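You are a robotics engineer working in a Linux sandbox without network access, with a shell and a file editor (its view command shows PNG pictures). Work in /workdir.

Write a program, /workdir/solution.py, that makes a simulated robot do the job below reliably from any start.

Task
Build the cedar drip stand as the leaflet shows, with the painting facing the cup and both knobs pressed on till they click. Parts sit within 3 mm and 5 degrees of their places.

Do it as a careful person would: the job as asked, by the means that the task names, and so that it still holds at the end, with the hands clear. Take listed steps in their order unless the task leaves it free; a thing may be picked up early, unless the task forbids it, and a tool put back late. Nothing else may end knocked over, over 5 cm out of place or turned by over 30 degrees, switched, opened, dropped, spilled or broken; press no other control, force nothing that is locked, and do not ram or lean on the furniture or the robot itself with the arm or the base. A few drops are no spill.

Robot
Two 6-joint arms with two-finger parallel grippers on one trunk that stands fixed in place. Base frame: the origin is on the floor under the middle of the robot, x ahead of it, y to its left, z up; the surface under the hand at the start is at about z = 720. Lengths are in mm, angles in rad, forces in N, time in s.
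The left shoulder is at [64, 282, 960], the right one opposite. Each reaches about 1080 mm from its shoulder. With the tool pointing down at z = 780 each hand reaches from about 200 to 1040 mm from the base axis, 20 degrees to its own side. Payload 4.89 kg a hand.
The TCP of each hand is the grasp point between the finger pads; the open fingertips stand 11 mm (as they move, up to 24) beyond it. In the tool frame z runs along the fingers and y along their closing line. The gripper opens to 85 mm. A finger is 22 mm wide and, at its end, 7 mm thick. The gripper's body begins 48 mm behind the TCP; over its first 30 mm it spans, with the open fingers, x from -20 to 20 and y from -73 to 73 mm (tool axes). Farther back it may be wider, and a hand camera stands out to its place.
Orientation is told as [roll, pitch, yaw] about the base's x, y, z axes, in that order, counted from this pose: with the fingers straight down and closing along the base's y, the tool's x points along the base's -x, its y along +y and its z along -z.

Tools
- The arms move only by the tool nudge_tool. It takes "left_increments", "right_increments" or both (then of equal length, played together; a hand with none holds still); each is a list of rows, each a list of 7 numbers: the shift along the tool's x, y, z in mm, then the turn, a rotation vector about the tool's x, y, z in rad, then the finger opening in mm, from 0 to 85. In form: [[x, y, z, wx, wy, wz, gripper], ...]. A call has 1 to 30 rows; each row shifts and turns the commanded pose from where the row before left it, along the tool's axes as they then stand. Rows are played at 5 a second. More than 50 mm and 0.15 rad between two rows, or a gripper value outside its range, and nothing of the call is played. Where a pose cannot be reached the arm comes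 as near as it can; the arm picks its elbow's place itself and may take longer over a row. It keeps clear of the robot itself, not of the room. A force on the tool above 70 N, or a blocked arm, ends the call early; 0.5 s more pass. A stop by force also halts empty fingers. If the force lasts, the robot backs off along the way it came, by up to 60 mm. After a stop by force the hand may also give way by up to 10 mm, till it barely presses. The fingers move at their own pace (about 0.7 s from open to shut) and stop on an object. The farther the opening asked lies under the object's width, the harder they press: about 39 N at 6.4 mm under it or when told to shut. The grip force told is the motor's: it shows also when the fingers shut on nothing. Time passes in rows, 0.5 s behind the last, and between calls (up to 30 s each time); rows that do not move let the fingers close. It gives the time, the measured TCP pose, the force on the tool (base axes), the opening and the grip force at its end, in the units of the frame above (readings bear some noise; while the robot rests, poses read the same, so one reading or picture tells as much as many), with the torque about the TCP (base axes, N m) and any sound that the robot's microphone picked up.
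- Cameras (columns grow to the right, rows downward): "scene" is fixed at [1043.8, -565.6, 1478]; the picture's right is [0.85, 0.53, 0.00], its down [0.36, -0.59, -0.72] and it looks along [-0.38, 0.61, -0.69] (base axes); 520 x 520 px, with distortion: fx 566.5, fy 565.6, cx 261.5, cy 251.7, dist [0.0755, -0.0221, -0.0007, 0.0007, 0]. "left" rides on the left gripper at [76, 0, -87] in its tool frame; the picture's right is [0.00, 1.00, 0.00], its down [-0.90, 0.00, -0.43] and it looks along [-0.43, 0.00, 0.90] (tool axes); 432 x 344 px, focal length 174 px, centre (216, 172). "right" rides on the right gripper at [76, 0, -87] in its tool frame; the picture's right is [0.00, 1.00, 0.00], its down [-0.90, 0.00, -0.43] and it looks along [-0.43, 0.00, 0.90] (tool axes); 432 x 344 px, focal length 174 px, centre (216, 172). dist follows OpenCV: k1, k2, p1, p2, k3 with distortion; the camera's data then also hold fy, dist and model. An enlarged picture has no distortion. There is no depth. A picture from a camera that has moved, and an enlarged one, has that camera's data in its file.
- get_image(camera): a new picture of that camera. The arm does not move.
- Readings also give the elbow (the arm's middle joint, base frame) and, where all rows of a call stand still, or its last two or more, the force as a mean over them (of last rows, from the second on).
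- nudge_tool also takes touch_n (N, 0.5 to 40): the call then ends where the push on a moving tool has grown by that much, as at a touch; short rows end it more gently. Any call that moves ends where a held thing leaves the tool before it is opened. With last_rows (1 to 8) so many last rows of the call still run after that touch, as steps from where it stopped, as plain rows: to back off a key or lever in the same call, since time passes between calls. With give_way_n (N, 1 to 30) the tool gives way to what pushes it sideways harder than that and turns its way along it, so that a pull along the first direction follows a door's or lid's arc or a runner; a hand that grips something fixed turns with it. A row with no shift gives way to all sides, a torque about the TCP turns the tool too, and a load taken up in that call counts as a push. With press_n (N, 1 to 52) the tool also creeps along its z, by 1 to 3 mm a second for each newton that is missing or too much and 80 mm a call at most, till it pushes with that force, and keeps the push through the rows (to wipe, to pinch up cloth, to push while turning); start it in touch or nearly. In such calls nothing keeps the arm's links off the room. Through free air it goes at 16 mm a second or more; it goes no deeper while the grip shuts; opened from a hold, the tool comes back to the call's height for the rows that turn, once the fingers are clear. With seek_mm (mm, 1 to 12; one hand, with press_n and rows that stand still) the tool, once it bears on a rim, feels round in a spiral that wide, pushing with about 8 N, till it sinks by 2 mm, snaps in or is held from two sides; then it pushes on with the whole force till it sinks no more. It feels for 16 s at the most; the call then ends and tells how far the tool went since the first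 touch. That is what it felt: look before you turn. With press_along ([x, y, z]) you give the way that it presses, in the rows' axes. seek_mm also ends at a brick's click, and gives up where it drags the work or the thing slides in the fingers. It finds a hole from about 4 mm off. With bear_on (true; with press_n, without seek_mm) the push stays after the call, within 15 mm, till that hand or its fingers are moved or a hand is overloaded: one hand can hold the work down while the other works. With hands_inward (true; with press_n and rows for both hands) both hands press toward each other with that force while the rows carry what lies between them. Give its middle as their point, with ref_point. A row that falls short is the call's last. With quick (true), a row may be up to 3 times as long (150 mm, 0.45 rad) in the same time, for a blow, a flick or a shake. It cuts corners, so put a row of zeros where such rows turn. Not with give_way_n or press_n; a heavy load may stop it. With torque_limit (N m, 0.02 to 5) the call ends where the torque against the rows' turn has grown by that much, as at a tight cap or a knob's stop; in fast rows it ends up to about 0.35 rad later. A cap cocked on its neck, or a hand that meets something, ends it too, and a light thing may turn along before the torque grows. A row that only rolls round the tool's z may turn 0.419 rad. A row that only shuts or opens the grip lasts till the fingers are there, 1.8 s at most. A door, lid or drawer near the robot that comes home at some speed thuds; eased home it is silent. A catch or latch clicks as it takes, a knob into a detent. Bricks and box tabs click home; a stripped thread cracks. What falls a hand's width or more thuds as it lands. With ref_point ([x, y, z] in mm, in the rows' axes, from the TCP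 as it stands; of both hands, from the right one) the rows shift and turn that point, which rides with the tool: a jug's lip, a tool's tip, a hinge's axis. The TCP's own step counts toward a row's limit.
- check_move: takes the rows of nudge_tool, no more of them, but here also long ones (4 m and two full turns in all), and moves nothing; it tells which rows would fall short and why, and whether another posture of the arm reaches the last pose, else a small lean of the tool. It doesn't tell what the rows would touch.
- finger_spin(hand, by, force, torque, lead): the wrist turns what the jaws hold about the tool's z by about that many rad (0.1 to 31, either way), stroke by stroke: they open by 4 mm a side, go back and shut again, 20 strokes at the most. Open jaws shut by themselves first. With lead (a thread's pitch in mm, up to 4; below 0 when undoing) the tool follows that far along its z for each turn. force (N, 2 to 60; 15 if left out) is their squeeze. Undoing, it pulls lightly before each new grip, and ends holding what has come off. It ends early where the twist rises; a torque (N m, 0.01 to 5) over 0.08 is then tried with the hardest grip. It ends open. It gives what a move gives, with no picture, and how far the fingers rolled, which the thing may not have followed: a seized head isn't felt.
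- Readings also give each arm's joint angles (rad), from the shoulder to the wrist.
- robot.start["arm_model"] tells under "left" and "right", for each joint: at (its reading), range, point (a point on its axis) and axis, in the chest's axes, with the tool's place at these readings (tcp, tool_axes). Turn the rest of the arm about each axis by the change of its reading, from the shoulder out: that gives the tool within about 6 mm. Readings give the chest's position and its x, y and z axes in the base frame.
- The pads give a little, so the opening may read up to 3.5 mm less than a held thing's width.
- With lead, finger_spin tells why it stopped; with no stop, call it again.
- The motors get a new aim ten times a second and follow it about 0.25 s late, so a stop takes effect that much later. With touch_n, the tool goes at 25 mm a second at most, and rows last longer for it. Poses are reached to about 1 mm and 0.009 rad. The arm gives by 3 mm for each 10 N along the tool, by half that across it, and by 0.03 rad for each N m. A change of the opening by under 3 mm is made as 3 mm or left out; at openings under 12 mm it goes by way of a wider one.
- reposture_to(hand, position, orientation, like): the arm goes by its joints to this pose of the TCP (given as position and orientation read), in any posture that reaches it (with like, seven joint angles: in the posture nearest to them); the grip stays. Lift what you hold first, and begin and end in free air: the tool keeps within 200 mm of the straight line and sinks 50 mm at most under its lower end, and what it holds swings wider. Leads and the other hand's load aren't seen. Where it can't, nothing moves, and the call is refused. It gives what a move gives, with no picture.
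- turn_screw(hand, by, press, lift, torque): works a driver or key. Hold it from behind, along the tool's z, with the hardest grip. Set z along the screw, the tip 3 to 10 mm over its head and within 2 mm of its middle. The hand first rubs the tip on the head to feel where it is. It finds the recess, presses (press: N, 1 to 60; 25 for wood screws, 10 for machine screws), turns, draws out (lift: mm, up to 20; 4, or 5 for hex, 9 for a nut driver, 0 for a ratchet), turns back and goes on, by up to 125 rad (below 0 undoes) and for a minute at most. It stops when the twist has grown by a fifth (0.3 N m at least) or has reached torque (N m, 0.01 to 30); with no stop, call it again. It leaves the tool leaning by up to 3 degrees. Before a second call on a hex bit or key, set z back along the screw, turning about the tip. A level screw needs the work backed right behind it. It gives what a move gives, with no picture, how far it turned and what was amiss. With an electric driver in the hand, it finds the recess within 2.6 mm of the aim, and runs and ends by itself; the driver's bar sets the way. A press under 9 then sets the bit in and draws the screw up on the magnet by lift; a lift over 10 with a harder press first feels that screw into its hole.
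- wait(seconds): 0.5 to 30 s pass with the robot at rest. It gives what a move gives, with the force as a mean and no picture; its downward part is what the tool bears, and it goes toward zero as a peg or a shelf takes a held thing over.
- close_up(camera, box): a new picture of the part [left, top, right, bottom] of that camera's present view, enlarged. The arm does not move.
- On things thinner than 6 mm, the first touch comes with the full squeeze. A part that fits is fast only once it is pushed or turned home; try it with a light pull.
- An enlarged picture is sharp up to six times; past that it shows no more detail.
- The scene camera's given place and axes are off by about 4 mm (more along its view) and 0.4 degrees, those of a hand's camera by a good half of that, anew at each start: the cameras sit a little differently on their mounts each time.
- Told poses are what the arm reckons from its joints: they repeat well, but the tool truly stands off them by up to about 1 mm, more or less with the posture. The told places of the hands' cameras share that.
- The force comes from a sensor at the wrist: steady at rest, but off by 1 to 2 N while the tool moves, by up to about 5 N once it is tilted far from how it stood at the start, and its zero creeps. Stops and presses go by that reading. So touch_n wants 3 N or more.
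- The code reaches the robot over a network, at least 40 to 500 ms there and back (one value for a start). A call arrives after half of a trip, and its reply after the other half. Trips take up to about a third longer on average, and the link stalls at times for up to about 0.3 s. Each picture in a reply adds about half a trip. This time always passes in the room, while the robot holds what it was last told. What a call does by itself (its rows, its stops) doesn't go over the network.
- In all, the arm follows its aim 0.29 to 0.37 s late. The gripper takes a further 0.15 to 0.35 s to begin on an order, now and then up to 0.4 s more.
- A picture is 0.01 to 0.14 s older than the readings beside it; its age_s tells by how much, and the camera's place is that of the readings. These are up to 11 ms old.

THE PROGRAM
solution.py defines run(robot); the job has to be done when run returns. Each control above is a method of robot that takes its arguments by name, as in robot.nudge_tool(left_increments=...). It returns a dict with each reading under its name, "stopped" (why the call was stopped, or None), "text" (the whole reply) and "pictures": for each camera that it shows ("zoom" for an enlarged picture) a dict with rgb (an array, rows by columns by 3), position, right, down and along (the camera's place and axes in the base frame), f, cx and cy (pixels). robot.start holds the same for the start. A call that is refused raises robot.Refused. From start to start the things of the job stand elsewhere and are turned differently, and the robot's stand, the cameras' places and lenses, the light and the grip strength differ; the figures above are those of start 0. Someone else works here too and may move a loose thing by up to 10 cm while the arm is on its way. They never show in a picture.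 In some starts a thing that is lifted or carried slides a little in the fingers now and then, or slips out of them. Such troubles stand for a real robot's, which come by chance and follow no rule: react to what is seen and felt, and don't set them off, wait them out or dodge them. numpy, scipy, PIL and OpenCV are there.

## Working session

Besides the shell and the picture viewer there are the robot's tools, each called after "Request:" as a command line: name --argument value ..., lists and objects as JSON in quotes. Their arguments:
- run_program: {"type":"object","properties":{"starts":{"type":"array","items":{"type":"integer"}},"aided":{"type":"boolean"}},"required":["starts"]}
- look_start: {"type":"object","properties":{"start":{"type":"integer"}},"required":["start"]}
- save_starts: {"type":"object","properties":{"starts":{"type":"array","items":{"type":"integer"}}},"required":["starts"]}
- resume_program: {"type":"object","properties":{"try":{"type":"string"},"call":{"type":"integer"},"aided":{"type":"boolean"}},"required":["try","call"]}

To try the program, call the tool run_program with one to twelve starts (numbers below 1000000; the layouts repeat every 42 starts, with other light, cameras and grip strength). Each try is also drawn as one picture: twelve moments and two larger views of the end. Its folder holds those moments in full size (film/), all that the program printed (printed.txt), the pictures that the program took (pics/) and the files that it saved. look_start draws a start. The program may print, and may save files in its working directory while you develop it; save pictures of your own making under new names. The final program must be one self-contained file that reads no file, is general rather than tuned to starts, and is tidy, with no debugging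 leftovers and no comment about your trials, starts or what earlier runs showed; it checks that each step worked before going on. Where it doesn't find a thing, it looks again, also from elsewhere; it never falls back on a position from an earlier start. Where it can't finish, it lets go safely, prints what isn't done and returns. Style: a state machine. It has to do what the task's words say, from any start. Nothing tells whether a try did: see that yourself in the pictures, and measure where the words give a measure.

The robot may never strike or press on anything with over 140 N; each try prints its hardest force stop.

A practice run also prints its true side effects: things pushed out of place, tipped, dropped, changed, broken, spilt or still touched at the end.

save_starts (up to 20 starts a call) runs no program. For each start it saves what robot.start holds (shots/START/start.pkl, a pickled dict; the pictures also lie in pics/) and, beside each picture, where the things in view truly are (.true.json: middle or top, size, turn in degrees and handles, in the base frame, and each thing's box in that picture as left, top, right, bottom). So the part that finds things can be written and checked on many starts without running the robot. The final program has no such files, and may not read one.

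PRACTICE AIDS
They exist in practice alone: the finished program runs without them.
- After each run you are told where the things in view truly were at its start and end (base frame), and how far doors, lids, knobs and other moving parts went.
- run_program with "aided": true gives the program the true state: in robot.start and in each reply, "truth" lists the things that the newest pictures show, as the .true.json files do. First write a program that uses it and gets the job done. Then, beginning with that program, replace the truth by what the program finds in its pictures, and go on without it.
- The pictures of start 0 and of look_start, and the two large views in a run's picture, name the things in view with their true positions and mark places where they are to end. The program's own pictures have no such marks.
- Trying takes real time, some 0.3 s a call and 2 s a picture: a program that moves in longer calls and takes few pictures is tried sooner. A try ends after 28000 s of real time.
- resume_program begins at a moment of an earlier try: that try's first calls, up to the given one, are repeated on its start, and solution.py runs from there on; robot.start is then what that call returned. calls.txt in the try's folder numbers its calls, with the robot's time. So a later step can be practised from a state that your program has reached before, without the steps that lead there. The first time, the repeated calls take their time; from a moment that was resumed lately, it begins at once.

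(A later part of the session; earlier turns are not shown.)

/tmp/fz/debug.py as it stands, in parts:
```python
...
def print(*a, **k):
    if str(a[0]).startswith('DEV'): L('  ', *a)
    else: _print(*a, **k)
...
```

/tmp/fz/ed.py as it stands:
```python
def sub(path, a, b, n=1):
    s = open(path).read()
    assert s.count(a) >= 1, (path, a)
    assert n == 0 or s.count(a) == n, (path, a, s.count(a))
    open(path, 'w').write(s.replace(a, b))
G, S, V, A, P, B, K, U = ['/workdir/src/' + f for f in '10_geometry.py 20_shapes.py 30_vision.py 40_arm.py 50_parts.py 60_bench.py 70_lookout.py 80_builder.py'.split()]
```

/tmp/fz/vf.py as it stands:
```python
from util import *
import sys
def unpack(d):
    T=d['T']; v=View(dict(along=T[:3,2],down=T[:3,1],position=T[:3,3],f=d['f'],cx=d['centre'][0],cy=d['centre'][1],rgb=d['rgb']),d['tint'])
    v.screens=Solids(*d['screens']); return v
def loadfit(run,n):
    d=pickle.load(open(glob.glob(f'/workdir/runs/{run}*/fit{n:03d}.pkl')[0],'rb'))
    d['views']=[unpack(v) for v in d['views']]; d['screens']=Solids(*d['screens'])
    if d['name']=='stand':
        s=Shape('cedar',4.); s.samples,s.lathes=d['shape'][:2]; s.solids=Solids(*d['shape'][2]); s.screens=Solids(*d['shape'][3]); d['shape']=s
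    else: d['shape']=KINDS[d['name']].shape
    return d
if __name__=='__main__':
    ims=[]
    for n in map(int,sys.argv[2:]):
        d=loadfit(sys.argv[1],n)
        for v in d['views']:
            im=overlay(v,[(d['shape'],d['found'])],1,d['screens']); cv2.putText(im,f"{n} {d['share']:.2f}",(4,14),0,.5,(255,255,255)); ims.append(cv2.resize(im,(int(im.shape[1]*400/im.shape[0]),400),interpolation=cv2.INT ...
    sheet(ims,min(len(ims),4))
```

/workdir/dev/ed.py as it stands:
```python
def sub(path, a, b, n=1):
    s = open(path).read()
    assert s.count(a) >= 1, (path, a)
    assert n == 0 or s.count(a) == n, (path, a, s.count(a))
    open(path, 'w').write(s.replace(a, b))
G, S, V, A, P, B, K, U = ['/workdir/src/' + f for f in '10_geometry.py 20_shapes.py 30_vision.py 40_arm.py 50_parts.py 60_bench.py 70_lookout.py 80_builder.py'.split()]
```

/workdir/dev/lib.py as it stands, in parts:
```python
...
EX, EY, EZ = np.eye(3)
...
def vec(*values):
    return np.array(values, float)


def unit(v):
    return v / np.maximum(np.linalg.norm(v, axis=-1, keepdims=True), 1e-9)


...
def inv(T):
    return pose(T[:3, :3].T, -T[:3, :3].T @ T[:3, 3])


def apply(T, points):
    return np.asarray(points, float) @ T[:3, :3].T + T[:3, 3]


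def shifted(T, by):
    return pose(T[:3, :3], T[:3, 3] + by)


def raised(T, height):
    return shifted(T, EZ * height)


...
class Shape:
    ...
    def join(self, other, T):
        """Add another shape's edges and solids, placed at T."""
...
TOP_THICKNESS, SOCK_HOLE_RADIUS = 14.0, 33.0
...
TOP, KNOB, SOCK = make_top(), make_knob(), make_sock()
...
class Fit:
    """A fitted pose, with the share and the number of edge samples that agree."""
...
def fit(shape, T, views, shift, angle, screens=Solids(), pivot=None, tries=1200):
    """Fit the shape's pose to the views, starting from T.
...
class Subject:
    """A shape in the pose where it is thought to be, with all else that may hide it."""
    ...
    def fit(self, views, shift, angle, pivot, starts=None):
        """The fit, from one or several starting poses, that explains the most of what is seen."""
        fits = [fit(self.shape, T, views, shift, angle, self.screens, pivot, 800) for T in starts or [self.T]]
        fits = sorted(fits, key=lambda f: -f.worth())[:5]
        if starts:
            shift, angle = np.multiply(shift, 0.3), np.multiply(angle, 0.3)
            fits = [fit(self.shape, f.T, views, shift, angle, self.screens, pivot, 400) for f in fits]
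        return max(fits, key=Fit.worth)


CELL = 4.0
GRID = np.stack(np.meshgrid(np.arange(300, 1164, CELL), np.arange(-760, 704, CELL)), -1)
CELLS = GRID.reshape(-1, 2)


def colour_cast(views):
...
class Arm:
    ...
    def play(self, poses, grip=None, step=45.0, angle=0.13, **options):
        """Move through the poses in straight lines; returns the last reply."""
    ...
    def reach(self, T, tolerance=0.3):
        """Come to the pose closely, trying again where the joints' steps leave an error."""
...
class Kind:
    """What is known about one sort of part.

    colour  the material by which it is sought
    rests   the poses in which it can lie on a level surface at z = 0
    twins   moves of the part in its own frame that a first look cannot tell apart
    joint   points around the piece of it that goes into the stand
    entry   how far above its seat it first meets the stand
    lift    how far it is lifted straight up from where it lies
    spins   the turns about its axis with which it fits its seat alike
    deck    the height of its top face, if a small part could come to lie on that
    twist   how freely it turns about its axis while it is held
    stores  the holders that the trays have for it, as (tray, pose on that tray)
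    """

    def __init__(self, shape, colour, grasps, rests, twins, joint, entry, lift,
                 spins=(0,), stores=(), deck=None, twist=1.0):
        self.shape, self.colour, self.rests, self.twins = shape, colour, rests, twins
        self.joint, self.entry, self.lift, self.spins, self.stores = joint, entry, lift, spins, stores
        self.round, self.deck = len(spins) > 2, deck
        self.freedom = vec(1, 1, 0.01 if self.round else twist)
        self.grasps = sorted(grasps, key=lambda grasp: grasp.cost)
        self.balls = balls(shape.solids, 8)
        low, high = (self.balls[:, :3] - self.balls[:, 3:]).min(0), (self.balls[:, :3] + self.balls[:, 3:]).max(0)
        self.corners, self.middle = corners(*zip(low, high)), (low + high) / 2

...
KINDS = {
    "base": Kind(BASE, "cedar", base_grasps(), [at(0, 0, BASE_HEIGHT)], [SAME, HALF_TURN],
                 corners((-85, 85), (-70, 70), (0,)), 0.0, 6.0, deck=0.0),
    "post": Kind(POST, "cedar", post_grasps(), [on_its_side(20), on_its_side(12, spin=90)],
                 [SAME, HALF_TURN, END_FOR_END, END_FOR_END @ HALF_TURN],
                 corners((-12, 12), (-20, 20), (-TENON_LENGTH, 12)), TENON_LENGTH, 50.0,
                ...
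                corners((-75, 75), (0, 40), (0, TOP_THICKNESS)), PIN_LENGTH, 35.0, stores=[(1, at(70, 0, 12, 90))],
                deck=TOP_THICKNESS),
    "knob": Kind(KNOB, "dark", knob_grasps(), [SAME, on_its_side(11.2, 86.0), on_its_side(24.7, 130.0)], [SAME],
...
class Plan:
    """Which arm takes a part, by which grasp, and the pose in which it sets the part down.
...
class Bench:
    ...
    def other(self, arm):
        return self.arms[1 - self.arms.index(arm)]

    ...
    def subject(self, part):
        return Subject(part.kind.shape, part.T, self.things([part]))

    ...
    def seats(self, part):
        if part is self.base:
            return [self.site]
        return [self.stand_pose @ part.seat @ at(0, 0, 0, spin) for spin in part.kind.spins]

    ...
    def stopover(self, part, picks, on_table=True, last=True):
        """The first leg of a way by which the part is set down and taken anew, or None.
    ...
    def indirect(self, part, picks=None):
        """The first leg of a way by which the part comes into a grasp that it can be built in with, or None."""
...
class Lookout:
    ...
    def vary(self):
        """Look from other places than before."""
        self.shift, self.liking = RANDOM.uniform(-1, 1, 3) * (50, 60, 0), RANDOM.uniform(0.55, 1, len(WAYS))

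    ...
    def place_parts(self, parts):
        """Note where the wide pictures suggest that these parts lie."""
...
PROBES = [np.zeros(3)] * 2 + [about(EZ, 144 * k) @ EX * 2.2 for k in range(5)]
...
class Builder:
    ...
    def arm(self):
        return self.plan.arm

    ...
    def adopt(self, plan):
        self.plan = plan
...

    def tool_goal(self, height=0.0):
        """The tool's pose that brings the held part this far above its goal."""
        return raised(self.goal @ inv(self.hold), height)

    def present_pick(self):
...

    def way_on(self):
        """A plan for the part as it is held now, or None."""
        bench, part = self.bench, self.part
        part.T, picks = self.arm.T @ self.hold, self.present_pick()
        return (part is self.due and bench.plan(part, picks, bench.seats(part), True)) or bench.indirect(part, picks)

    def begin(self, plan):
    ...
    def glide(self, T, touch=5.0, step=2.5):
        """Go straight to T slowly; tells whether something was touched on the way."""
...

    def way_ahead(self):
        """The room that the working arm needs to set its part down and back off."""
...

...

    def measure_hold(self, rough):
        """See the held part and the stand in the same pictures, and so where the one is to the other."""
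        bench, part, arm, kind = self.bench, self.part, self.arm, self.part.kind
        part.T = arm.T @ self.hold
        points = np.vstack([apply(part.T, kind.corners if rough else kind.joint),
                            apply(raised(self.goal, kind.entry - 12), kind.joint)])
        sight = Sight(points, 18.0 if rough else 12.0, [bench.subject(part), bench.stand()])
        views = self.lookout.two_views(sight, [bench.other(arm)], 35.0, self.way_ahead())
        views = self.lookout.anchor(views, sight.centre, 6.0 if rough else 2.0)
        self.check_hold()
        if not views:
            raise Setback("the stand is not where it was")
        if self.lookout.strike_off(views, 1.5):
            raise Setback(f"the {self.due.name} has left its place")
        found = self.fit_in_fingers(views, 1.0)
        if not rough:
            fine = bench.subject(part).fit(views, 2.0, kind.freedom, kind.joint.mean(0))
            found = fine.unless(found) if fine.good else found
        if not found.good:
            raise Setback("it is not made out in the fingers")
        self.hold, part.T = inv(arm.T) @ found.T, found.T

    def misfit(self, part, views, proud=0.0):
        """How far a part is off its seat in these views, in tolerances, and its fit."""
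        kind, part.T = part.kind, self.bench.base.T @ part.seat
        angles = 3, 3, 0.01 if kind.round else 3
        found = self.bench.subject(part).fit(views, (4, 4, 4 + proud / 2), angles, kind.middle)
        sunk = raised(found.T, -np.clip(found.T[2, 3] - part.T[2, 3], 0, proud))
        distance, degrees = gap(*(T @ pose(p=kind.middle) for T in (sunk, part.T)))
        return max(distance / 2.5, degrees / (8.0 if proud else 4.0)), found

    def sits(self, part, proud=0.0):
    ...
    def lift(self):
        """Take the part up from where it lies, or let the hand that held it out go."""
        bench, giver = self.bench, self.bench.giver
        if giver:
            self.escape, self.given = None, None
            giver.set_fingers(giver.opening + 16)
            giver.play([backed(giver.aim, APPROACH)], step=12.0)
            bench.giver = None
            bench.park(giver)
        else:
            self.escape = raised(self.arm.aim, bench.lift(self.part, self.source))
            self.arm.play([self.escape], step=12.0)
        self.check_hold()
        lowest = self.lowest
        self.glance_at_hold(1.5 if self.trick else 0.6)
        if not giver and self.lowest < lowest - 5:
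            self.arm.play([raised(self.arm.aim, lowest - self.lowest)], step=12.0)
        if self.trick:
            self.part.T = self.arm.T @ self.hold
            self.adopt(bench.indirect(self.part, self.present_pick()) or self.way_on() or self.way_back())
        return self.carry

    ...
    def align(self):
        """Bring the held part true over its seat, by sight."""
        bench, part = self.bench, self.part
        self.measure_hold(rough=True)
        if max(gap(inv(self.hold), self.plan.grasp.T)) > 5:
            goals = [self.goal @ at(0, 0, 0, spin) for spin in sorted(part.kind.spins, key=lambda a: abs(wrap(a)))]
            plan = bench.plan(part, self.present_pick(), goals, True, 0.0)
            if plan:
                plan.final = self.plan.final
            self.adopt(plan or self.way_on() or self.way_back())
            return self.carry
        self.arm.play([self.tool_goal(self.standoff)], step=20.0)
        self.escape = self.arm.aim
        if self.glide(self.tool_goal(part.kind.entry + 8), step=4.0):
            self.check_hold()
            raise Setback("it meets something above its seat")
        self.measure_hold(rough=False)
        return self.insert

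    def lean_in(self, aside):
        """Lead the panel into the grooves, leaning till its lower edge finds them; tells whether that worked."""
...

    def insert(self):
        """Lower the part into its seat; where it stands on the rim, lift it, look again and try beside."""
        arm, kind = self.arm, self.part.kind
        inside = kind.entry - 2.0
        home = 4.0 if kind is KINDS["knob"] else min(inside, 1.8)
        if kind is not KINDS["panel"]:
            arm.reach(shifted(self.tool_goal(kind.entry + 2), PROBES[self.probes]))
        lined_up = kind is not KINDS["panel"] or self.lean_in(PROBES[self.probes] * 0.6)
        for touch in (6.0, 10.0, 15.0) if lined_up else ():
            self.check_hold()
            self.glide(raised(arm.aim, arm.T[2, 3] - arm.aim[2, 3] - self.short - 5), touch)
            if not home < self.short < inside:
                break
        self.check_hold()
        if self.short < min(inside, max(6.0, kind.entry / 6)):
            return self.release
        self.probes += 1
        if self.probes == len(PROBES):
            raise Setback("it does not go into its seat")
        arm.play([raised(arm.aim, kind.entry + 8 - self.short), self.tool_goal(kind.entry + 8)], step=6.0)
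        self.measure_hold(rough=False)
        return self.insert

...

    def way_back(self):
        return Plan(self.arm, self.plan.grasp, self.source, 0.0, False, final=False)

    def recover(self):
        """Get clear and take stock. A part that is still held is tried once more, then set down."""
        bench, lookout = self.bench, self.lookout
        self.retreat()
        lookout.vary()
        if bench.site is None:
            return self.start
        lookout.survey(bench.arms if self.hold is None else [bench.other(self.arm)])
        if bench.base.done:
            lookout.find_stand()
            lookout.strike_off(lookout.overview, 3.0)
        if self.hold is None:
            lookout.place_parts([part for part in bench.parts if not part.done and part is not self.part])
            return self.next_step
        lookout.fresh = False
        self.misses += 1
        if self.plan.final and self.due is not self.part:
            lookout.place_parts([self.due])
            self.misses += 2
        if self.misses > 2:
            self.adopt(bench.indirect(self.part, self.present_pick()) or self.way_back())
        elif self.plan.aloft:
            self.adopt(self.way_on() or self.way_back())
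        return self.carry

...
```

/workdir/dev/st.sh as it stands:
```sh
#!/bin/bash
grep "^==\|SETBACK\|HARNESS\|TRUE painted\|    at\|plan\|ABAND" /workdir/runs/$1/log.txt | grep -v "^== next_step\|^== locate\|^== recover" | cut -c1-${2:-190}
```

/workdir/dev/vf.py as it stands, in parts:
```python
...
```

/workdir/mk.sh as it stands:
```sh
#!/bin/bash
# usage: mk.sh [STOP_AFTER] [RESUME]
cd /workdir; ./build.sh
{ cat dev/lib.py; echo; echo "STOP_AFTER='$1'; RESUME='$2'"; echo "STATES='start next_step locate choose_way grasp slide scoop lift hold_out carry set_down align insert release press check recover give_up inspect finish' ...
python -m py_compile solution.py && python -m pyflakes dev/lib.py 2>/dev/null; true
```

```bash
cd /workdir/dev; cat > /tmp/a.py <<'E'
from vf import *
import re
def cases():
  for f in sorted(glob.glob('/workdir/runs/03[3-6]_*/log.txt')):
    t=open(f).read()
    for m in re.finditer(r'== align \[top board\][^\n]*\n(.*?)(?=== (?:insert|recover|carry|give_up))',t,re.S):
        body=m.group(1)
        if 'DEV short' not in body: continue
        rough,fine=body.split('DEV short')[0],body.split('DEV short')[-1]
        g=lambda s,k:[int(n) for n in re.findall(r'fit#(\d+) %s '%k,s)]
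        yield f.split('/')[-2],g(rough,'top')[-1],g(fine,'top')[-1]
piv=vec(0,20,0)
for run,a,b in cases():
    line=run[4:]
    for n in (a,b):
        d=loadfit(run,n); s=Subject(TOP,d['found'],d['screens']); line+=' | %.2f'%d['share']
        for v in d['views']:
            f=s.fit([v],3.,.3,piv); dd=apply(f.T,piv)-apply(s.T,piv); w=unit(apply(s.T,piv)-v.eye)
            side=unit(np.cross(w,EZ)); up=np.cross(side,w)
            line+='  el%2.0f %.2f(%4.1f %4.1f %4.1f)'%(-np.degrees(np.arcsin(w[2])),f.share,dd@side,dd@up,dd@w)
    print(line)
E
PYTHONPATH=.:$PYTHONPATH python /tmp/a.py
```

```text
start26 | 0.85  el31 0.84( 0.0  0.1 -0.5)  el15 0.88(-0.0  0.0  0.1) | 0.89  el20 0.97( 0.1 -0.0  0.9)  el17 0.86( 0.1  0.0 -0.3)
start28 | 0.79  el31 0.91( 0.1  0.1  0.5)  el28 0.79( 0.3 -0.2 -0.1) | 0.82  el32 0.79( 0.1 -0.3  0.6)  el17 0.94( 0.3  0.1  0.0)
start29 | 0.69  el33 0.72( 0.4 -0.5  1.2)  el15 0.86(-0.6  0.2  1.2) | 0.83  el19 0.90( 0.3 -0.2  1.1)  el17 0.87( 0.2  0.1 -0.2)
start30 | 0.70  el32 0.70( 0.3 -0.9  1.7)  el14 0.89(-0.6  0.1  1.5) | 0.95  el19 0.96(-0.2  0.1 -0.7)  el17 0.98(-0.1 -0.0  0.5)
start67 | 0.92  el16 0.94(-0.2  0.2  0.3)  el15 0.98(-0.1 -0.1  1.2) | 0.71  el20 0.98(-0.2  0.0 -0.6)  el17 0.95(-2.3 -0.5 -0.2)
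start109 | 0.94  el31 0.96(-0.3  0.1  0.9)  el15 0.95( 0.2 -0.1 -0.0) | 0.82  el20 1.00(-0.2  0.1  0.4)  el18 0.95(-0.5 -0.5  1.5)
start31 | 0.88  el15 0.92( 0.2 -0.1  0.2)  el31 0.93( 0.1  0.1 -0.3) | 0.98  el36 0.98( 0.0  0.0 -0.2)  el32 0.98( 0.0 -0.1  0.3)
start32 | 0.82  el31 0.85( 0.1  0.1 -0.2)  el16 0.87( 0.3 -0.1  2.1) | 0.84  el21 0.94( 0.1  0.1  0.7)  el18 0.84(-0.0  0.1  0.5)
start33 | 0.80  el16 0.83(-0.1  0.1 -0.6)  el42 0.90( 0.0 -0.2  1.1) | 0.81  el45 0.90(-0.0  0.0  0.7)  el17 0.81(-0.5 -0.1 -0.1)
start36 | 0.84  el15 0.77(-0.3  0.0 -0.9)  el15 0.94(-0.0 -0.0 -0.0) | 0.70  el19 0.94( 0.0  0.0  0.1)  el31 0.94(-2.0 -2.1  0.3)
start36 | 0.71  el31 0.98(-0.1 -0.0 -0.1)  el41 0.93(-1.0 -0.4 -1.8) | 0.99  el45 0.99( 0.0  0.0 -0.1)
start69 | 0.87  el31 0.89(-0.1 -0.0  0.5)  el16 0.91( 0.2 -0.0 -1.0) | 0.90  el19 0.98(-0.1  0.1 -0.0)  el32 0.89(-0.1 -0.1  0.4)
```

```bash
cd /workdir/dev; awk '/== insert \[top/{f=1} f' ../runs/036_start36/log.txt | grep "^== [a-z_]* \|SETBACK\|fit#.* post\|    at" | grep -v "next_step\|== carry\|== lift\|== choose" | sed 's/moved.*//; s/ cpu.*//; s/views //' | tr -s ' ' | cut -c1-70 | paste -sd'|' | fold -w 220 | head -24
```

```text
== insert [top board] call 322|!! SETBACK the stand is not where it was|== recover [top board] call 337| fit#145 post 2 share 0.56 n 26 | fit#146 post 2 share 0.38 n 313 |== align [top board] call 346|!! SETBACK the stan
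d is not where it was|== recover [top board] call 352| fit#150 post 3 share 0.41 n 235 | fit#151 post 3 share 0.35 n 420 |== align [top board] call 362|!! SETBACK the stand is not where it was|== recover [top board] call
 367| fit#155 post 2 share 0.00 n 0 | fit#156 post 2 share 0.35 n 274 |== hold_out [top board] call 376|== grasp [top board] call 380|== hold_out [top board] call 390|== grasp [top board] call 397|== align [top board] ca
ll 407|!! SETBACK the stand is not where it was|== recover [top board] call 413| fit#175 post 3 share 0.50 n 198 | fit#176 post 3 share 0.18 n 308 |== hold_out [top board] call 424|== grasp [top board] call 428|== hold_o
ut [top board] call 439|!! SETBACK the other hand cannot take it over|== recover [top board] call 443| fit#190 post 3 share 0.60 n 1311 |== hold_out [top board] call 453|== grasp [top board] call 457|== align [top board]
 call 467| fit#200 post 2 share 0.43 n 586 | fit#205 post 1 share 0.64 n 210 |== insert [top board] call 474|== release [top board] call 479|== check [top board] call 481|!! SETBACK it does not sit in its place|== recove
r [top board] call 491| fit#219 post 6 share 0.42 n 664 |== locate [second post] call 509| fit#220 post 2 share 0.68 n 929 | fit#221 post 2 share 0.68 n 929 | fit#222 post 2 share 0.68 n 929 | at [783.8 -56.5 750.2] yaw 
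-106.3 z [0.5 0.86 0.03]|!! SETBACK no grasp is found for it|== recover [second post] call 513| fit#224 post 6 share 0.42 n 695 |== locate [second post] call 530| fit#225 post 2 share 0.60 n 1274 | fit#226 post 2 share 0
.60 n 1274 | fit#227 post 2 share 0.60 n 1274 | at [788.4 -56.1 744.7] yaw -125.8 z [0.51 0.86 0.03]|== grasp [second post] call 534| fit#228 post 1 share 0.87 n 267 |!! SETBACK it is no longer where it was|== recover [s
econd post] call 537| fit#230 post 6 share 0.39 n 720 |== locate [second post] call 556| fit#231 post 2 share 0.67 n 923 | fit#232 post 2 share 0.67 n 923 | fit#233 post 2 share 0.67 n 923 | at [783.6 -55.5 751.5] yaw -9
7.6 z [0.51 0.86 0.03]|== grasp [second post] call 560| fit#234 post 1 share 0.83 n 265 | fit#235 post 1 share 0.80 n 171 | fit#236 post 1 share 0.81 n 171 |== hold_out [second post] call 569| fit#237 post 1 share 0.81 n
 171 | fit#238 post 1 share 0.82 n 171 | fit#239 post 2 share 0.74 n 601 | fit#240 post 2 share 0.74 n 602 |== grasp [second post] call 573| fit#241 post 1 share 0.76 n 499 | fit#242 post 1 share 0.74 n 454 | fit#243 pos
t 1 share 0.75 n 455 |!! SETBACK the right arm was stopped on its way: stopped in row 7 (rig|== give_up [second post] call 583
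```

```bash
cd /workdir/dev; cat > /tmp/a.py <<'E'
from vf import *
import re,collections
out=collections.defaultdict(list)
for f in sorted(glob.glob('/workdir/runs/03[3-6]_*/log.txt')):
    t=open(f).read(); run=f.split('/')[-2]
    for m in re.finditer(r'== align \[([^\]]*)\][^\n]*\n(.*?)(?=== (?:release|recover|carry|give_up))',t,re.S):
        name,body=m.groups()
        if '== insert' not in body: continue
        first=body.split('== insert')[0]
        if 'DEV short' not in first: continue
        k=name.split()[-1] if name!='top board' else 'top'
        n=[int(n) for n in re.findall(r'fit#(\d+) %s '%k,first.split('DEV short')[-1])][-1]
        d=loadfit(run,n); kind=KINDS[k]; s=Subject(kind.shape,d['found'],d['screens']); piv=kind.joint.mean(0); ms=[]
        for v in d['views']:
            a=s.fit([v],2.,.2*kind.freedom,piv); ms.append(np.linalg.norm(np.cross(apply(a.T,piv)-apply(s.T,piv),unit(apply(s.T,piv)-v.eye))))
        out[k].append(f"{max(ms):.1f}{'' if len(ms)==2 else '(1v)'}{'*' if body.count('== insert')>1 else ''}")
for k,v in out.items(): print(k,' '.join(sorted(v)))
E
PYTHONPATH=.:$PYTHONPATH python /tmp/a.py
```

```text
post 0.0 0.0 0.0 0.0 0.0 0.0 0.0 0.0 0.0 0.0 0.0(1v) 0.1 0.1 0.1 0.1 0.1 0.1 0.1 0.1 0.2 0.2 0.2 0.3 0.5 0.5
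panel 0.0 0.1 0.1 0.1 0.2 0.3 0.3 0.4 0.4 0.5 1.4
cup 0.1 0.1 0.1(1v) 0.2 0.2 0.3 0.4 0.5 0.7 0.8 0.9
top 0.0(1v) 0.1 0.1 0.1 0.1 0.2 0.3 0.3 0.5 0.7 2.2* 2.6
knob 0.0 0.0 0.1 0.1 0.1 0.1 0.1 0.2 0.2 0.2 0.2* 0.3 0.4 0.4 0.4 0.4 0.5 0.8
sock 0.1 0.1 0.1 0.1 0.1 0.2 0.2 0.3
```

```bash
cd /workdir/dev; cat > /tmp/e1.py <<'E'
from ed import *
sub(U,'''    def measure_hold(self, rough):
        """See the held part and the stand in the same pictures, and so where the one is to the other."""
''','''    def measure_hold(self, rough, anew=False):
        """See the held part and the stand in the same pictures, and so where the one is to the other.

        Tells whether two views agree on that.
        """
''')
sub(U,'''35.0, self.way_ahead())''','''35.0, self.way_ahead(), anew)''')
sub(U,'''        self.hold, part.T = inv(arm.T) @ found.T, found.T

''','''        self.hold, part.T = inv(arm.T) @ found.T, found.T
        return len(views) > 1 and all(bench.subject(part).discord(view, kind.joint.mean(0)) < 1.0 for view in views)

    def settle_hold(self):
        """Measure the hold finely, and again from other places while the views disagree."""
        for attempt in range(3):
            if self.measure_hold(rough=False, anew=attempt > 0):
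                break
            self.lookout.vary()

''')
sub(V,'''        return max(fits, key=Fit.worth)

''','''        return max(fits, key=Fit.worth)

    def discord(self, view, pivot):
        """How far across the line of sight this view alone would move the pivot."""
        before, after = (apply(T, pivot) for T in (self.T, fit(self.shape, self.T, [view], 2.0, 0.2, self.screens).T))
        return np.linalg.norm(np.cross(after - before, unit(before - view.eye)))

''')
sub(U,'''        if self.glide(self.tool_goal(part.kind.entry + 8), step=4.0):''','''        if self.glide(self.tool_goal(part.kind.hover), step=4.0):''')
sub(U,'''        self.measure_hold(rough=False)
        return self.insert''','''        self.settle_hold()
        return self.insert''',2)
sub(U,'''        arm.play([raised(arm.aim, kind.entry + 8 - self.short), self.tool_goal(kind.entry + 8)], step=6.0)''','''        arm.play([raised(arm.aim, kind.hover - self.short), self.tool_goal(kind.hover)], step=6.0)
        self.lookout.vary()''')
sub(U,'''    def insert(self):
''','''    def enter(self, aside):
        """Bring the part to the mouth of its seat; tells whether it may be pushed on from there.

        The top board is tried very lightly: it would wedge on one pin if it were pushed onto the other.
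        """
        kind = self.part.kind
        if kind is KINDS["panel"]:
            return self.lean_in(0.6 * aside)
        self.arm.reach(shifted(self.tool_goal(kind.entry + 2), aside))
        return kind is not KINDS["top"] or not self.glide(raised(self.arm.aim, -10), 3.0, 1.0)

    def insert(self):
''')
sub(U,'''        if kind is not KINDS["panel"]:
            arm.reach(shifted(self.tool_goal(kind.entry + 2), PROBES[self.probes]))
        lined_up = kind is not KINDS["panel"] or self.lean_in(PROBES[self.probes] * 0.6)
        for touch in (6.0, 10.0, 15.0) if lined_up else ():''','''        for touch in (6.0, 10.0, 15.0) if self.enter(PROBES[self.probes]) else ():''')
sub(P,'''    lift    how far''','''    hover   how far above its seat it is held for the last look
    lift    how far''')
sub(P,'''spins=(0,), stores=(), deck=None, twist=1.0):''','''spins=(0,), stores=(), deck=None, twist=1.0, gap_left=8.0):''')
sub(P,'''self.round, self.deck = len(spins) > 2, deck''','''self.round, self.deck, self.hover = len(spins) > 2, deck, entry + gap_left''')
sub(P,'''                deck=TOP_THICKNESS),''','''                deck=TOP_THICKNESS, gap_left=20.0),''')
sub(U,'''    def way_on(self):
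        """A plan for the part as it is held now, or None."""
        bench, part = self.bench, self.part
        part.T, picks = self.arm.T @ self.hold, self.present_pick()
        return (part is self.due and bench.plan(part, picks, bench.seats(part), True)) or bench.indirect(part, picks)
''','''    def way_back(self):
        return Plan(self.arm, self.plan.grasp, self.source, 0.0, False, final=False)

    def way_on(self, direct=True):
        """A plan for the part as it is held now: to its seat, or to be taken anew, or at the worst back."""
        bench, part = self.bench, self.part
        part.T, picks = self.arm.T @ self.hold, self.present_pick()
        if part is self.due:
            plan = (direct and bench.plan(part, picks, bench.seats(part), True)) or bench.indirect(part, picks)
        else:
            plan = bench.stopover(part, picks)
        return plan or bench.stopover(part, picks, last=False) or self.way_back()
''')
sub(U,'''    def way_back(self):
        return Plan(self.arm, self.plan.grasp, self.source, 0.0, False, final=False)

    def recover''','''    def recover''')
sub(U,'''            self.adopt(bench.indirect(self.part, self.present_pick()) or self.way_on() or self.way_back())''','''            self.adopt(bench.indirect(self.part, self.present_pick()) or self.way_on())''')
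sub(U,'''            self.adopt(plan or self.way_on() or self.way_back())''','''            self.adopt(plan or self.way_on())''')
sub(U,'''        if self.plan.final and self.due is not self.part:
            lookout.place_parts([self.due])
            self.misses += 2
        if self.misses > 2:
            self.adopt(bench.indirect(self.part, self.present_pick()) or self.way_back())
        elif self.plan.aloft:
            self.adopt(self.way_on() or self.way_back())
''','''        overtaken = self.due is not self.part and (self.plan.final or self.plan.aloft)
        if overtaken:
            lookout.place_parts([self.due])
        if overtaken or self.plan.aloft or self.misses > 2:
            self.adopt(self.way_on(direct=self.misses <= 2))
''')
E
PYTHONPATH=.:$PYTHONPATH python /tmp/e1.py; ../build.sh; python names.py; awk 'length>120' lib.py; grep -n "way_on" ../src/80_builder.py
```

```text
undefined set()
unused []
self attrs undefined {'HIGH', 'ROW', 'append', 'LOW', 'STEP', 'sort'}
unused consts []
long []
91:    def way_on(self, direct=True):
348:            self.adopt(bench.indirect(self.part, self.present_pick()) or self.way_on())
397:            self.adopt(plan or self.way_on())
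578:            self.adopt(self.way_on(direct=self.misses <= 2))
```

```bash
cd /workdir; cp -r src bak/src_038; ./mk.sh
```

```text
(no output)
```

Request:
run_program --starts '[76,77,78,111,37,38,39,40,41]'

```text
start 76: the program ran to its end; ended at 635 s after 260 calls; force stops 0; side effects: none; picture: runs/038_start76/film.png
truly, at the start (base frame, mm): cedar stand base middle [842.0, 54.0, 732.0], turned 87.0 degrees; grooved post middle [864.0, -257.0, 756.0], turned 91.0 degrees; grooved post middle [863.0, -194.0, 756.0], turned 91.0 degrees; painted panel middle [790.0, -107.0, 788.0], turned -179.0 degrees; little blue cup middle [718.0, 389.0, 757.0], turned 5.0 degrees; cedar top board middle [911.0, 316.0, 747.0], turned 91.0 degrees; new coffee sock middle [752.0, 273.0, 786.0], turned -179.0 degrees; dark knob middle [905.0, -104.0, 744.0], turned 91.0 degrees; dark knob middle [956.0, 12.0, 732.0], turned 71.0 degrees; white collecting cup middle [535.0, -395.0, 745.0], turned 90.0 degrees; drip stand leaflet middle [595.0, 64.0, 853.0], turned 91.0 degrees; sock board middle [841.0, 314.0, 769.0], turned 91.0 degrees
truly, at the end (base frame, mm): cedar stand base middle [842.0, 54.0, 732.0], turned 87.0 degrees; grooved post middle [864.0, -257.0, 756.0], turned 91.0 degrees; grooved post middle [863.0, -194.0, 756.0], turned 91.0 degrees; painted panel middle [790.0, -107.0, 788.0], turned -179.0 degrees; little blue cup middle [716.0, 412.0, 757.0], turned 18.0 degrees; cedar top board middle [911.0, 316.0, 747.0], turned 91.0 degrees; new coffee sock middle [753.0, 272.0, 786.0], turned -179.0 degrees; dark knob middle [905.0, -104.0, 744.0], turned 91.0 degrees; dark knob middle [929.0, 19.0, 732.0], turned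 153.0 degrees
setback with the first knob: something is in the way where it is to be set down
setback with the first knob: something is in the way where it is to be set down
setback with the first knob: something is in the way where it is to be set down
setback with the first knob: something is in the way where it is to be set down
setback with the first knob: something is in the way where it is to be set down
setback with the first knob: something is in the way where it is to be set down
setback with the first knob: something is in the way where it is to be set down
setback with the first knob: something is in the way where it is to be set down
setback with the first knob: something is in the way where it is to be set down
not done: base, first post, second post, panel, cup, top board, first knob, second knob, sock

start 77: the program ran to its end; ended at 1339 s after 441 calls; force stops 0; side effects: none; picture: runs/038_start77/film.png
truly, at the start (base frame, mm): cedar stand base middle [844.0, -22.0, 732.0], turned 101.0 degrees; grooved post middle [880.0, -353.0, 756.0], turned 92.0 degrees; grooved post middle [878.0, -290.0, 756.0], turned 92.0 degrees; painted panel middle [805.0, -203.0, 788.0], turned -178.0 degrees; little blue cup middle [740.0, 300.0, 757.0], turned -134.0 degrees; cedar top board middle [922.0, 220.0, 747.0], turned 92.0 degrees; new coffee sock middle [763.0, 177.0, 786.0], turned -178.0 degrees; dark knob middle [905.0, -198.0, 740.0], turned 119.0 degrees; dark knob middle [775.0, -249.0, 740.0], turned 148.0 degrees; drip stand leaflet middle [608.0, -34.0, 853.0], turned 92.0 degrees; post board middle [867.0, -271.0, 735.0], turned 92.0 degrees; white collecting cup middle [535.0, -495.0, 745.0], turned 90.0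 degrees; sock board middle [852.0, 218.0, 769.0], turned 92.0 degrees
truly, at the end (base frame, mm): cedar stand base middle [816.0, -27.0, 732.0], turned -170.0 degrees; grooved post middle [881.0, -36.0, 824.0], turned -170.0 degrees; grooved post middle [759.0, -58.0, 825.0], turned 10.0 degrees; painted panel middle [821.0, -47.0, 800.0], turned -170.0 degrees; cedar top board middle [817.0, -27.0, 907.0], turned -170.0 degrees; new coffee sock middle [809.0, 21.0, 882.0], turned -170.0 degrees; dark knob middle [881.0, -36.0, 930.0], turned -76.0 degrees; dark knob middle [759.0, -58.0, 930.0], turned -74.0 degrees
truly, parts that move: corn mill crank turns from 0 (shut) to 360 (open) degrees: -0 at the start, -0 to -0 on the way, -0 at the end
the drip stand is built

start 78: the program ran to its end; ended at 672 s after 257 calls; force stops 0; side effects: none; picture: runs/038_start78/film.png
truly, at the start (base frame, mm): cedar stand base middle [726.0, -119.0, 732.0], turned -2.0 degrees; grooved post middle [763.0, -440.0, 756.0], turned 91.0 degrees; grooved post middle [762.0, -377.0, 756.0], turned 91.0 degrees; painted panel middle [691.0, -289.0, 788.0], turned -179.0 degrees; little blue cup middle [559.0, 156.0, 749.0], turned 152.0 degrees; cedar top board middle [814.0, 132.0, 747.0], turned 91.0 degrees; new coffee sock middle [655.0, 91.0, 786.0], turned -179.0 degrees; dark knob middle [779.0, -278.0, 740.0], turned 137.0 degrees; dark knob middle [879.0, -138.0, 732.0], turned -25.0 degrees; post board middle [752.0, -359.0, 735.0], turned 91.0 degrees; drip stand leaflet middle [497.0, -117.0, 853.0], turned 91.0 degrees; sock board middle [745.0, 131.0, 769.0], turned 91.0 degrees; white collecting cup middle [435.0, -595.0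, 745.0], turned 90.0 degrees
truly, at the end (base frame, mm): cedar stand base middle [726.0, -119.0, 732.0], turned -2.0 degrees; grooved post middle [763.0, -440.0, 756.0], turned 91.0 degrees; grooved post middle [762.0, -377.0, 756.0], turned 91.0 degrees; painted panel middle [691.0, -289.0, 788.0], turned -179.0 degrees; little blue cup middle [559.0, 156.0, 749.0], turned 152.0 degrees; cedar top board middle [814.0, 132.0, 747.0], turned 91.0 degrees; new coffee sock middle [655.0, 91.0, 786.0], turned -179.0 degrees; dark knob middle [779.0, -278.0, 740.0], turned 137.0 degrees; dark knob middle [665.0, 179.0, 744.0], turned 17.0 degrees
truly, parts that move: corn mill crank turns from 0 (shut) to 360 (open) degrees: -0 at the start, -0 to -0 on the way, -0 at the end
setback with the first knob: something is in the way where it is to be set down
setback with the first knob: something is in the way where it is to be set down
setback with the first knob: something is in the way where it is to be set down
setback with the first knob: something is in the way where it is to be set down
setback with the first knob: something is in the way where it is to be set down
setback with the first knob: something is in the way where it is to be set down
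setback with the first knob: something is in the way where it is to be set down
setback with the first knob: something is in the way where it is to be set down
setback with the first knob: something is in the way where it is to be set down
not done: base, first post, second post, panel, cup, top board, first knob, second knob, sock

start 111: the program ran to its end; ended at 1586 s after 514 calls; force stops 0; side effects: none; picture: runs/038_start111/film.png
truly, at the start (base frame, mm): cedar stand base middle [887.0, 49.0, 732.0], turned 92.0 degrees; grooved post middle [845.0, -292.0, 756.0], turned 90.0 degrees; grooved post middle [845.0, -229.0, 756.0], turned 90.0 degrees; painted panel middle [775.0, -140.0, 788.0], turned 180.0 degrees; little blue cup middle [616.0, 472.0, 749.0], turned 101.0 degrees; cedar top board middle [905.0, 280.0, 747.0], turned 90.0 degrees; new coffee sock middle [745.0, 241.0, 786.0], turned 180.0 degrees; dark knob middle [898.0, -190.0, 740.0], turned -170.0 degrees; dark knob middle [1004.0, -214.0, 735.0], turned -8.0 degrees; drip stand leaflet middle [584.0, 35.0, 853.0], turned 90.0 degrees; post board middle [835.0, -210.0, 735.0], turned 90.0 degrees; sock board middle [835.0, 280.0, 769.0], turned 90.0 degrees; white collecting cup middle [535.0, -445.0, 745.0], turned 90.0 degrees
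truly, at the end (base frame, mm): cedar stand base middle [790.0, 36.0, 732.0], turned -173.0 degrees; grooved post middle [854.0, 23.0, 825.0], turned -173.0 degrees; grooved post middle [731.0, 9.0, 825.0], turned 7.0 degrees; painted panel middle [793.0, 15.0, 800.0], turned -173.0 degrees; little blue cup middle [787.0, 60.0, 769.0], turned -162.0 degrees; cedar top board middle [790.0, 36.0, 907.0], turned -173.0 degrees; new coffee sock middle [785.0, 85.0, 882.0], turned -173.0 degrees; dark knob middle [731.0, 9.0, 930.0], turned 6.0 degrees; dark knob middle [854.0, 23.0, 930.0], turned 88.0 degrees
truly, parts that move: corn mill crank turns from 0 (shut) to 360 (open) degrees: -0 at the start, -0 to -0 on the way, -0 at the end
setback with the first knob: the right arm was stopped on its way: stopped in row 21 (right hand): the held thing left the tool; the commanded pose is now the measured one
the drip stand is built

start 37: the program ran to its end; ended at 1205 s after 383 calls; force stops 0; side effects: none; picture: runs/038_start37/film.png
truly, at the start (base frame, mm): cedar stand base middle [745.0, -133.0, 732.0], turned -164.0 degrees; grooved post middle [690.0, -452.0, 756.0], turned 90.0 degrees; grooved post middle [690.0, -389.0, 756.0], turned 90.0 degrees; painted panel middle [620.0, -299.0, 788.0], turned 180.0 degrees; little blue cup middle [567.0, 328.0, 749.0], turned -112.0 degrees; cedar top board middle [752.0, 120.0, 747.0], turned 90.0 degrees; new coffee sock middle [591.0, 82.0, 786.0], turned 180.0 degrees; dark knob middle [716.0, -265.0, 740.0], turned 108.0 degrees; dark knob middle [574.0, -256.0, 740.0], turned -71.0 degrees; post board middle [680.0, -370.0, 735.0], turned 90.0 degrees; sock board middle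 [682.0, 120.0, 769.0], turned 90.0 degrees; drip stand leaflet middle [429.0, -124.0, 853.0], turned 90.0 degrees; white collecting cup middle [385.0, -595.0, 745.0], turned 90.0 degrees
truly, at the end (base frame, mm): cedar stand base middle [679.0, -123.0, 732.0], turned -146.0 degrees; grooved post middle [742.0, -106.0, 824.0], turned -146.0 degrees; grooved post middle [639.0, -174.0, 824.0], turned 33.0 degrees; painted panel middle [691.0, -139.0, 800.0], turned -147.0 degrees; little blue cup middle [666.0, -103.0, 769.0], turned -32.0 degrees; cedar top board middle [679.0, -123.0, 907.0], turned -146.0 degrees; new coffee sock middle [653.0, -81.0, 881.0], turned -147.0 degrees; dark knob middle [639.0, -174.0, 930.0], turned 138.0 degrees; dark knob middle [742.0, -106.0, 930.0], turned -86.0 degrees
truly, parts that move: corn mill crank turns from 0 (shut) to 360 (open) degrees: -0 at the start, -0 to -0 on the way, -0 at the end
the drip stand is built

start 38: the program ran to its end; ended at 1076 s after 406 calls; force stops 0; side effects: none; picture: runs/038_start38/film.png
truly, at the start (base frame, mm): cedar stand base middle [695.0, 32.0, 732.0], turned -95.0 degrees; grooved post middle [647.0, -291.0, 756.0], turned 86.0 degrees; grooved post middle [651.0, -229.0, 756.0], turned 86.0 degrees; painted panel middle [587.0, -135.0, 788.0], turned 176.0 degrees; little blue cup middle [619.0, 377.0, 757.0], turned 3.0 degrees; cedar top board middle [744.0, 276.0, 747.0], turned 86.0 degrees; new coffee sock middle [582.0, 247.0, 786.0], turned 176.0 degrees; dark knob middle [721.0, -173.0, 740.0], turned -136.0 degrees; dark knob middle [648.0, -97.0, 740.0], turned -122.0 degrees; post board middle [642.0, -209.0, 735.0],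 turned 86.0 degrees; drip stand leaflet middle [407.0, 52.0, 853.0], turned 86.0 degrees; sock board middle [674.0, 280.0, 769.0], turned 86.0 degrees
truly, at the end (base frame, mm): cedar stand base middle [629.0, 38.0, 732.0], turned -135.0 degrees; grooved post middle [599.0, -20.0, 825.0], turned 45.0 degrees; grooved post middle [687.0, 68.0, 825.0], turned -135.0 degrees; painted panel middle [643.0, 25.0, 800.0], turned -135.0 degrees; little blue cup middle [612.0, 56.0, 769.0], turned 135.0 degrees; cedar top board middle [629.0, 38.0, 907.0], turned -135.0 degrees; new coffee sock middle [593.0, 74.0, 882.0], turned -135.0 degrees; dark knob middle [599.0, -20.0, 930.0], turned -8.0 degrees; dark knob middle [687.0, 68.0, 930.0], turned 7.0 degrees
truly, parts that move: corn mill crank turns from 0 (shut) to 360 (open) degrees: -0 at the start, -0 to -0 on the way, -0 at the end
the drip stand is built

start 39: the program ran to its end; ended at 1431 s after 534 calls; force stops 0; side effects: none; picture: runs/038_start39/film.png
truly, at the start (base frame, mm): cedar stand base middle [778.0, 43.0, 732.0], turned 88.0 degrees; grooved post middle [747.0, -290.0, 756.0], turned 89.0 degrees; grooved post middle [748.0, -227.0, 756.0], turned 89.0 degrees; painted panel middle [679.0, -137.0, 788.0], turned 179.0 degrees; little blue cup middle [508.0, 335.0, 749.0], turned -17.0 degrees; cedar top board middle [816.0, 281.0, 747.0], turned 89.0 degrees; new coffee sock middle [655.0, 244.0, 786.0], turned 179.0 degrees; dark knob middle [766.0, -148.0, 740.0], turned -171.0 degrees; dark knob middle [904.0, -87.0, 732.0], turned 24.0 degrees; drip stand leaflet middle [491.0, 41.0, 853.0], turned 89.0 degrees; post board middle [738.0, -208.0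, 735.0], turned 89.0 degrees; sock board middle [746.0, 282.0, 769.0], turned 89.0 degrees; white collecting cup middle [435.0, -445.0, 745.0], turned 90.0 degrees
truly, at the end (base frame, mm): cedar stand base middle [712.0, 38.0, 732.0], turned -138.0 degrees; grooved post middle [679.0, -18.0, 824.0], turned 41.0 degrees; grooved post middle [771.0, 65.0, 824.0], turned -139.0 degrees; painted panel middle [725.0, 24.0, 800.0], turned -138.0 degrees; little blue cup middle [695.0, 56.0, 769.0], turned 114.0 degrees; cedar top board middle [712.0, 38.0, 907.0], turned -138.0 degrees; new coffee sock middle [679.0, 75.0, 882.0], turned -138.0 degrees; dark knob middle [679.0, -18.0, 930.0], turned -60.0 degrees; dark knob middle [771.0, 65.0, 930.0], turned -160.0 degrees
truly, parts that move: mailer right back ear turns from 90 (shut) to 0 (open) degrees: 0 at the start, 0 to 0 on the way, 0 at the end; mailer back wall turns from 90 (shut) to 0 (open) degrees: -0 at the start, -0 to -0 on the way, -0 at the end; corn mill crank turns from 0 (shut) to 360 (open) degrees: -0 at the start, -0 to -0 on the way, -0 at the end
setback with the first post: it has slipped out of the fingers
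setback with the cup: it has slipped out of the fingers
setback with the first knob: it is not made out in the fingers
setback with the first knob: it is not made out in the fingers
setback with the first knob: it is not made out in the fingers
the drip stand is built

start 40: the program ran to its end; ended at 1380 s after 440 calls; force stops 0; side effects: none; picture: runs/038_start40/film.png
truly, at the start (base frame, mm): cedar stand base middle [711.0, -64.0, 732.0], turned -27.0 degrees; grooved post middle [745.0, -392.0, 756.0], turned 90.0 degrees; grooved post middle [745.0, -329.0, 756.0], turned 90.0 degrees; painted panel middle [675.0, -240.0, 788.0], turned 180.0 degrees; little blue cup middle [546.0, 223.0, 749.0], turned 107.0 degrees; cedar top board middle [805.0, 180.0, 747.0], turned 90.0 degrees; new coffee sock middle [645.0, 141.0, 786.0], turned 180.0 degrees; dark knob middle [770.0, -219.0, 740.0], turned -103.0 degrees; dark knob middle [682.0, -196.0, 740.0], turned -2.0 degrees; post board middle [735.0, -310.0, 735.0], turned 90.0 degrees; drip stand leaflet middle [484.0, -65.0, 853.0], turned 90.0 degrees; sock board middle [735.0, 180.0, 769.0], turned 90.0 degrees; white collecting cup middle [435.0, -545.0, 745.0], turned 90.0 degrees
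truly, at the end (base frame, mm): cedar stand base middle [703.0, -65.0, 732.0], turned -152.0 degrees; grooved post middle [768.0, -54.0, 824.0], turned -152.0 degrees; grooved post middle [658.0, -112.0, 824.0], turned 28.0 degrees; painted panel middle [713.0, -83.0, 800.0], turned -153.0 degrees; little blue cup middle [692.0, -44.0, 769.0], turned -136.0 degrees; cedar top board middle [704.0, -65.0, 907.0], turned -152.0 degrees; new coffee sock middle [681.0, -21.0, 882.0], turned -152.0 degrees; dark knob middle [768.0, -54.0, 930.0], turned -58.0 degrees; dark knob middle [658.0, -112.0, 930.0], turned -62.0 degrees
truly, parts that move: corn mill crank turns from 0 (shut) to 360 (open) degrees: -0 at the start, -0 to -0 on the way, -0 at the end; mailer back wall turns from 90 (shut) to 0 (open) degrees: -0 at the start, -0 to -0 on the way, -0 at the end; mailer right outer wall turns from 90 (shut) to 0 (open) degrees: 0 at the start, 0 to 0 on the way, 0 at the end; mailer right back ear turns from 90 (shut) to 0 (open) degrees: 0 at the start, 0 to 0 on the way, 0 at the end
setback with the second knob: the left arm finds no free way
setback with the second knob: the left arm finds no free way
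setback with the second knob: the left arm finds no free way
the drip stand is built

start 41: the program ran to its end; ended at 1092 s after 393 calls; force stops 0; side effects: none; picture: runs/038_start41/film.png
truly, at the start (base frame, mm): cedar stand base middle [805.0, 34.0, 732.0], turned 30.0 degrees; grooved post middle [745.0, -292.0, 756.0], turned 90.0 degrees; grooved post middle [745.0, -229.0, 756.0], turned 90.0 degrees; painted panel middle [675.0, -140.0, 788.0], turned 180.0 degrees; little blue cup middle [688.0, 361.0, 757.0], turned 16.0 degrees; cedar top board middle [805.0, 280.0, 747.0], turned 90.0 degrees; new coffee sock middle [645.0, 241.0, 786.0], turned 180.0 degrees; dark knob middle [779.0, -150.0, 740.0], turned 106.0 degrees; dark knob middle [924.0, -102.0, 732.0], turned 11.0 degrees; post board middle [735.0, -210.0, 735.0], turned 90.0 degrees; sock board middle [735.0, 280.0, 769.0], turned 90.0 degrees; drip stand leaflet middle [484.0, 35.0, 853.0], turned 90.0 degrees
truly, at the end (base frame, mm): cedar stand base middle [684.0, 35.0, 732.0], turned -178.0 degrees; grooved post middle [623.0, 13.0, 824.0], turned 2.0 degrees; grooved post middle [746.0, 17.0, 824.0], turned -178.0 degrees; painted panel middle [685.0, 15.0, 800.0], turned -178.0 degrees; little blue cup middle [683.0, 60.0, 769.0], turned 109.0 degrees; cedar top board middle [684.0, 35.0, 907.0], turned -178.0 degrees; new coffee sock middle [682.0, 84.0, 882.0], turned -178.0 degrees; dark knob middle [746.0, 17.0, 930.0], turned -153.0 degrees; dark knob middle [623.0, 13.0, 930.0], turned -79.0 degrees
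the drip stand is built
```

```bash
cd /workdir/dev; for s in 76 78; do ./st.sh 038_start$s 200 | sed -n '2,8p'; sed -n '/== set_down/,/SETBACK/p' ../runs/038_start$s/log.txt | head -9 | cut -c1-150; done
```

```text
    at [942.4  22.6 730.6] yaw 56.7 z [ 0.83 -0.55  0.12]
== choose_way [first knob] call 50 cpu 226
    plan left cost 9.42 final False mating False grasp [ 5. 20. 10.] z [-0.24 -0.91  0.34] x [0.09 0.33 0.94] goal [742.2 376.  739.2] yaw 61.1 z [ 0.86 -0.5   0.07]
== grasp [first knob] call 50 cpu 235
== lift [first knob] call 55 cpu 235
== carry [first knob] call 57 cpu 235
== set_down [first knob] call 58 cpu 237
== set_down [first knob] call 58 cpu 237
   fit#13 knob views 1 share 0.97 n 56 moved [ 0.03 -0.21  0.07] [ 0.07 -0.    0.  ] 0.0s
   fit#14 knob views 1 share 0.97 n 56 moved [-0.01 -0.33  0.12] [ 0.37 -0.05 -0.  ] 0.1s
  60 t=256.4 nudge l n=1 {'touch_n': 5.0} p=[746.6 373.6 796.7] F=[-0.6  0.2  1.2] o=22.4  
   DEV short 34.9
  61 t=258.2 nudge l n=17 {'touch_n': 4.0} p=[747.7 373.4 789.4] F=[ 0.1 -0.3  1.8] o=22.4 stopped in row 6 (left hand): the force on the tool changed
   DEV short 27.6
  62 t=259.2 nudge l n=2 {'touch_n': 5.0} p=[747.8 373.5 796.8] F=[-0.7 -0.7  0.2] o=22.4  
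   DEV short 35.0
    at [ 889.5 -125.3  731.1] yaw -39.8 z [-0.64 -0.76  0.12]
== choose_way [first knob] call 46 cpu 163
    plan left cost 6.35 final False mating False grasp [ 0. 14. 30.] z [-0.   -0.77 -0.64] x [-0.   -0.64  0.77] goal [660. 176. 728.] yaw -75.0 z [0. 0. 1.]
== grasp [first knob] call 46 cpu 168
== lift [first knob] call 53 cpu 168
== carry [first knob] call 55 cpu 168
== set_down [first knob] call 56 cpu 169
== set_down [first knob] call 56 cpu 169
   fit#17 knob views 1 share 1.00 n 29 moved [ 0.11  0.17 -0.02] [-0.02  0.02  0.  ] 0.0s
   fit#18 knob views 1 share 1.00 n 29 moved [ 0.08  0.19 -0.07] [-0.1   0.03  0.  ] 0.1s
  58 t=242.6 nudge l n=1 {'touch_n': 5.0} p=[674.9 179.1 793.4] F=[-1.7 -1.1  2.9] o=23.7  
   DEV short 35.3
  59 t=245.9 nudge l n=17 {'touch_n': 4.0} p=[675.1 179.3 767.8] F=[-1.7 -0.5  3.5] o=23.2 stopped in row 13 (left hand): the force on the tool change
   DEV short 9.8
  60 t=247.7 nudge l n=5 {'touch_n': 5.0} p=[675.8 178.7 793.1] F=[-1.9 -1.3  1.8] o=23.2  
   DEV short 35.0
```

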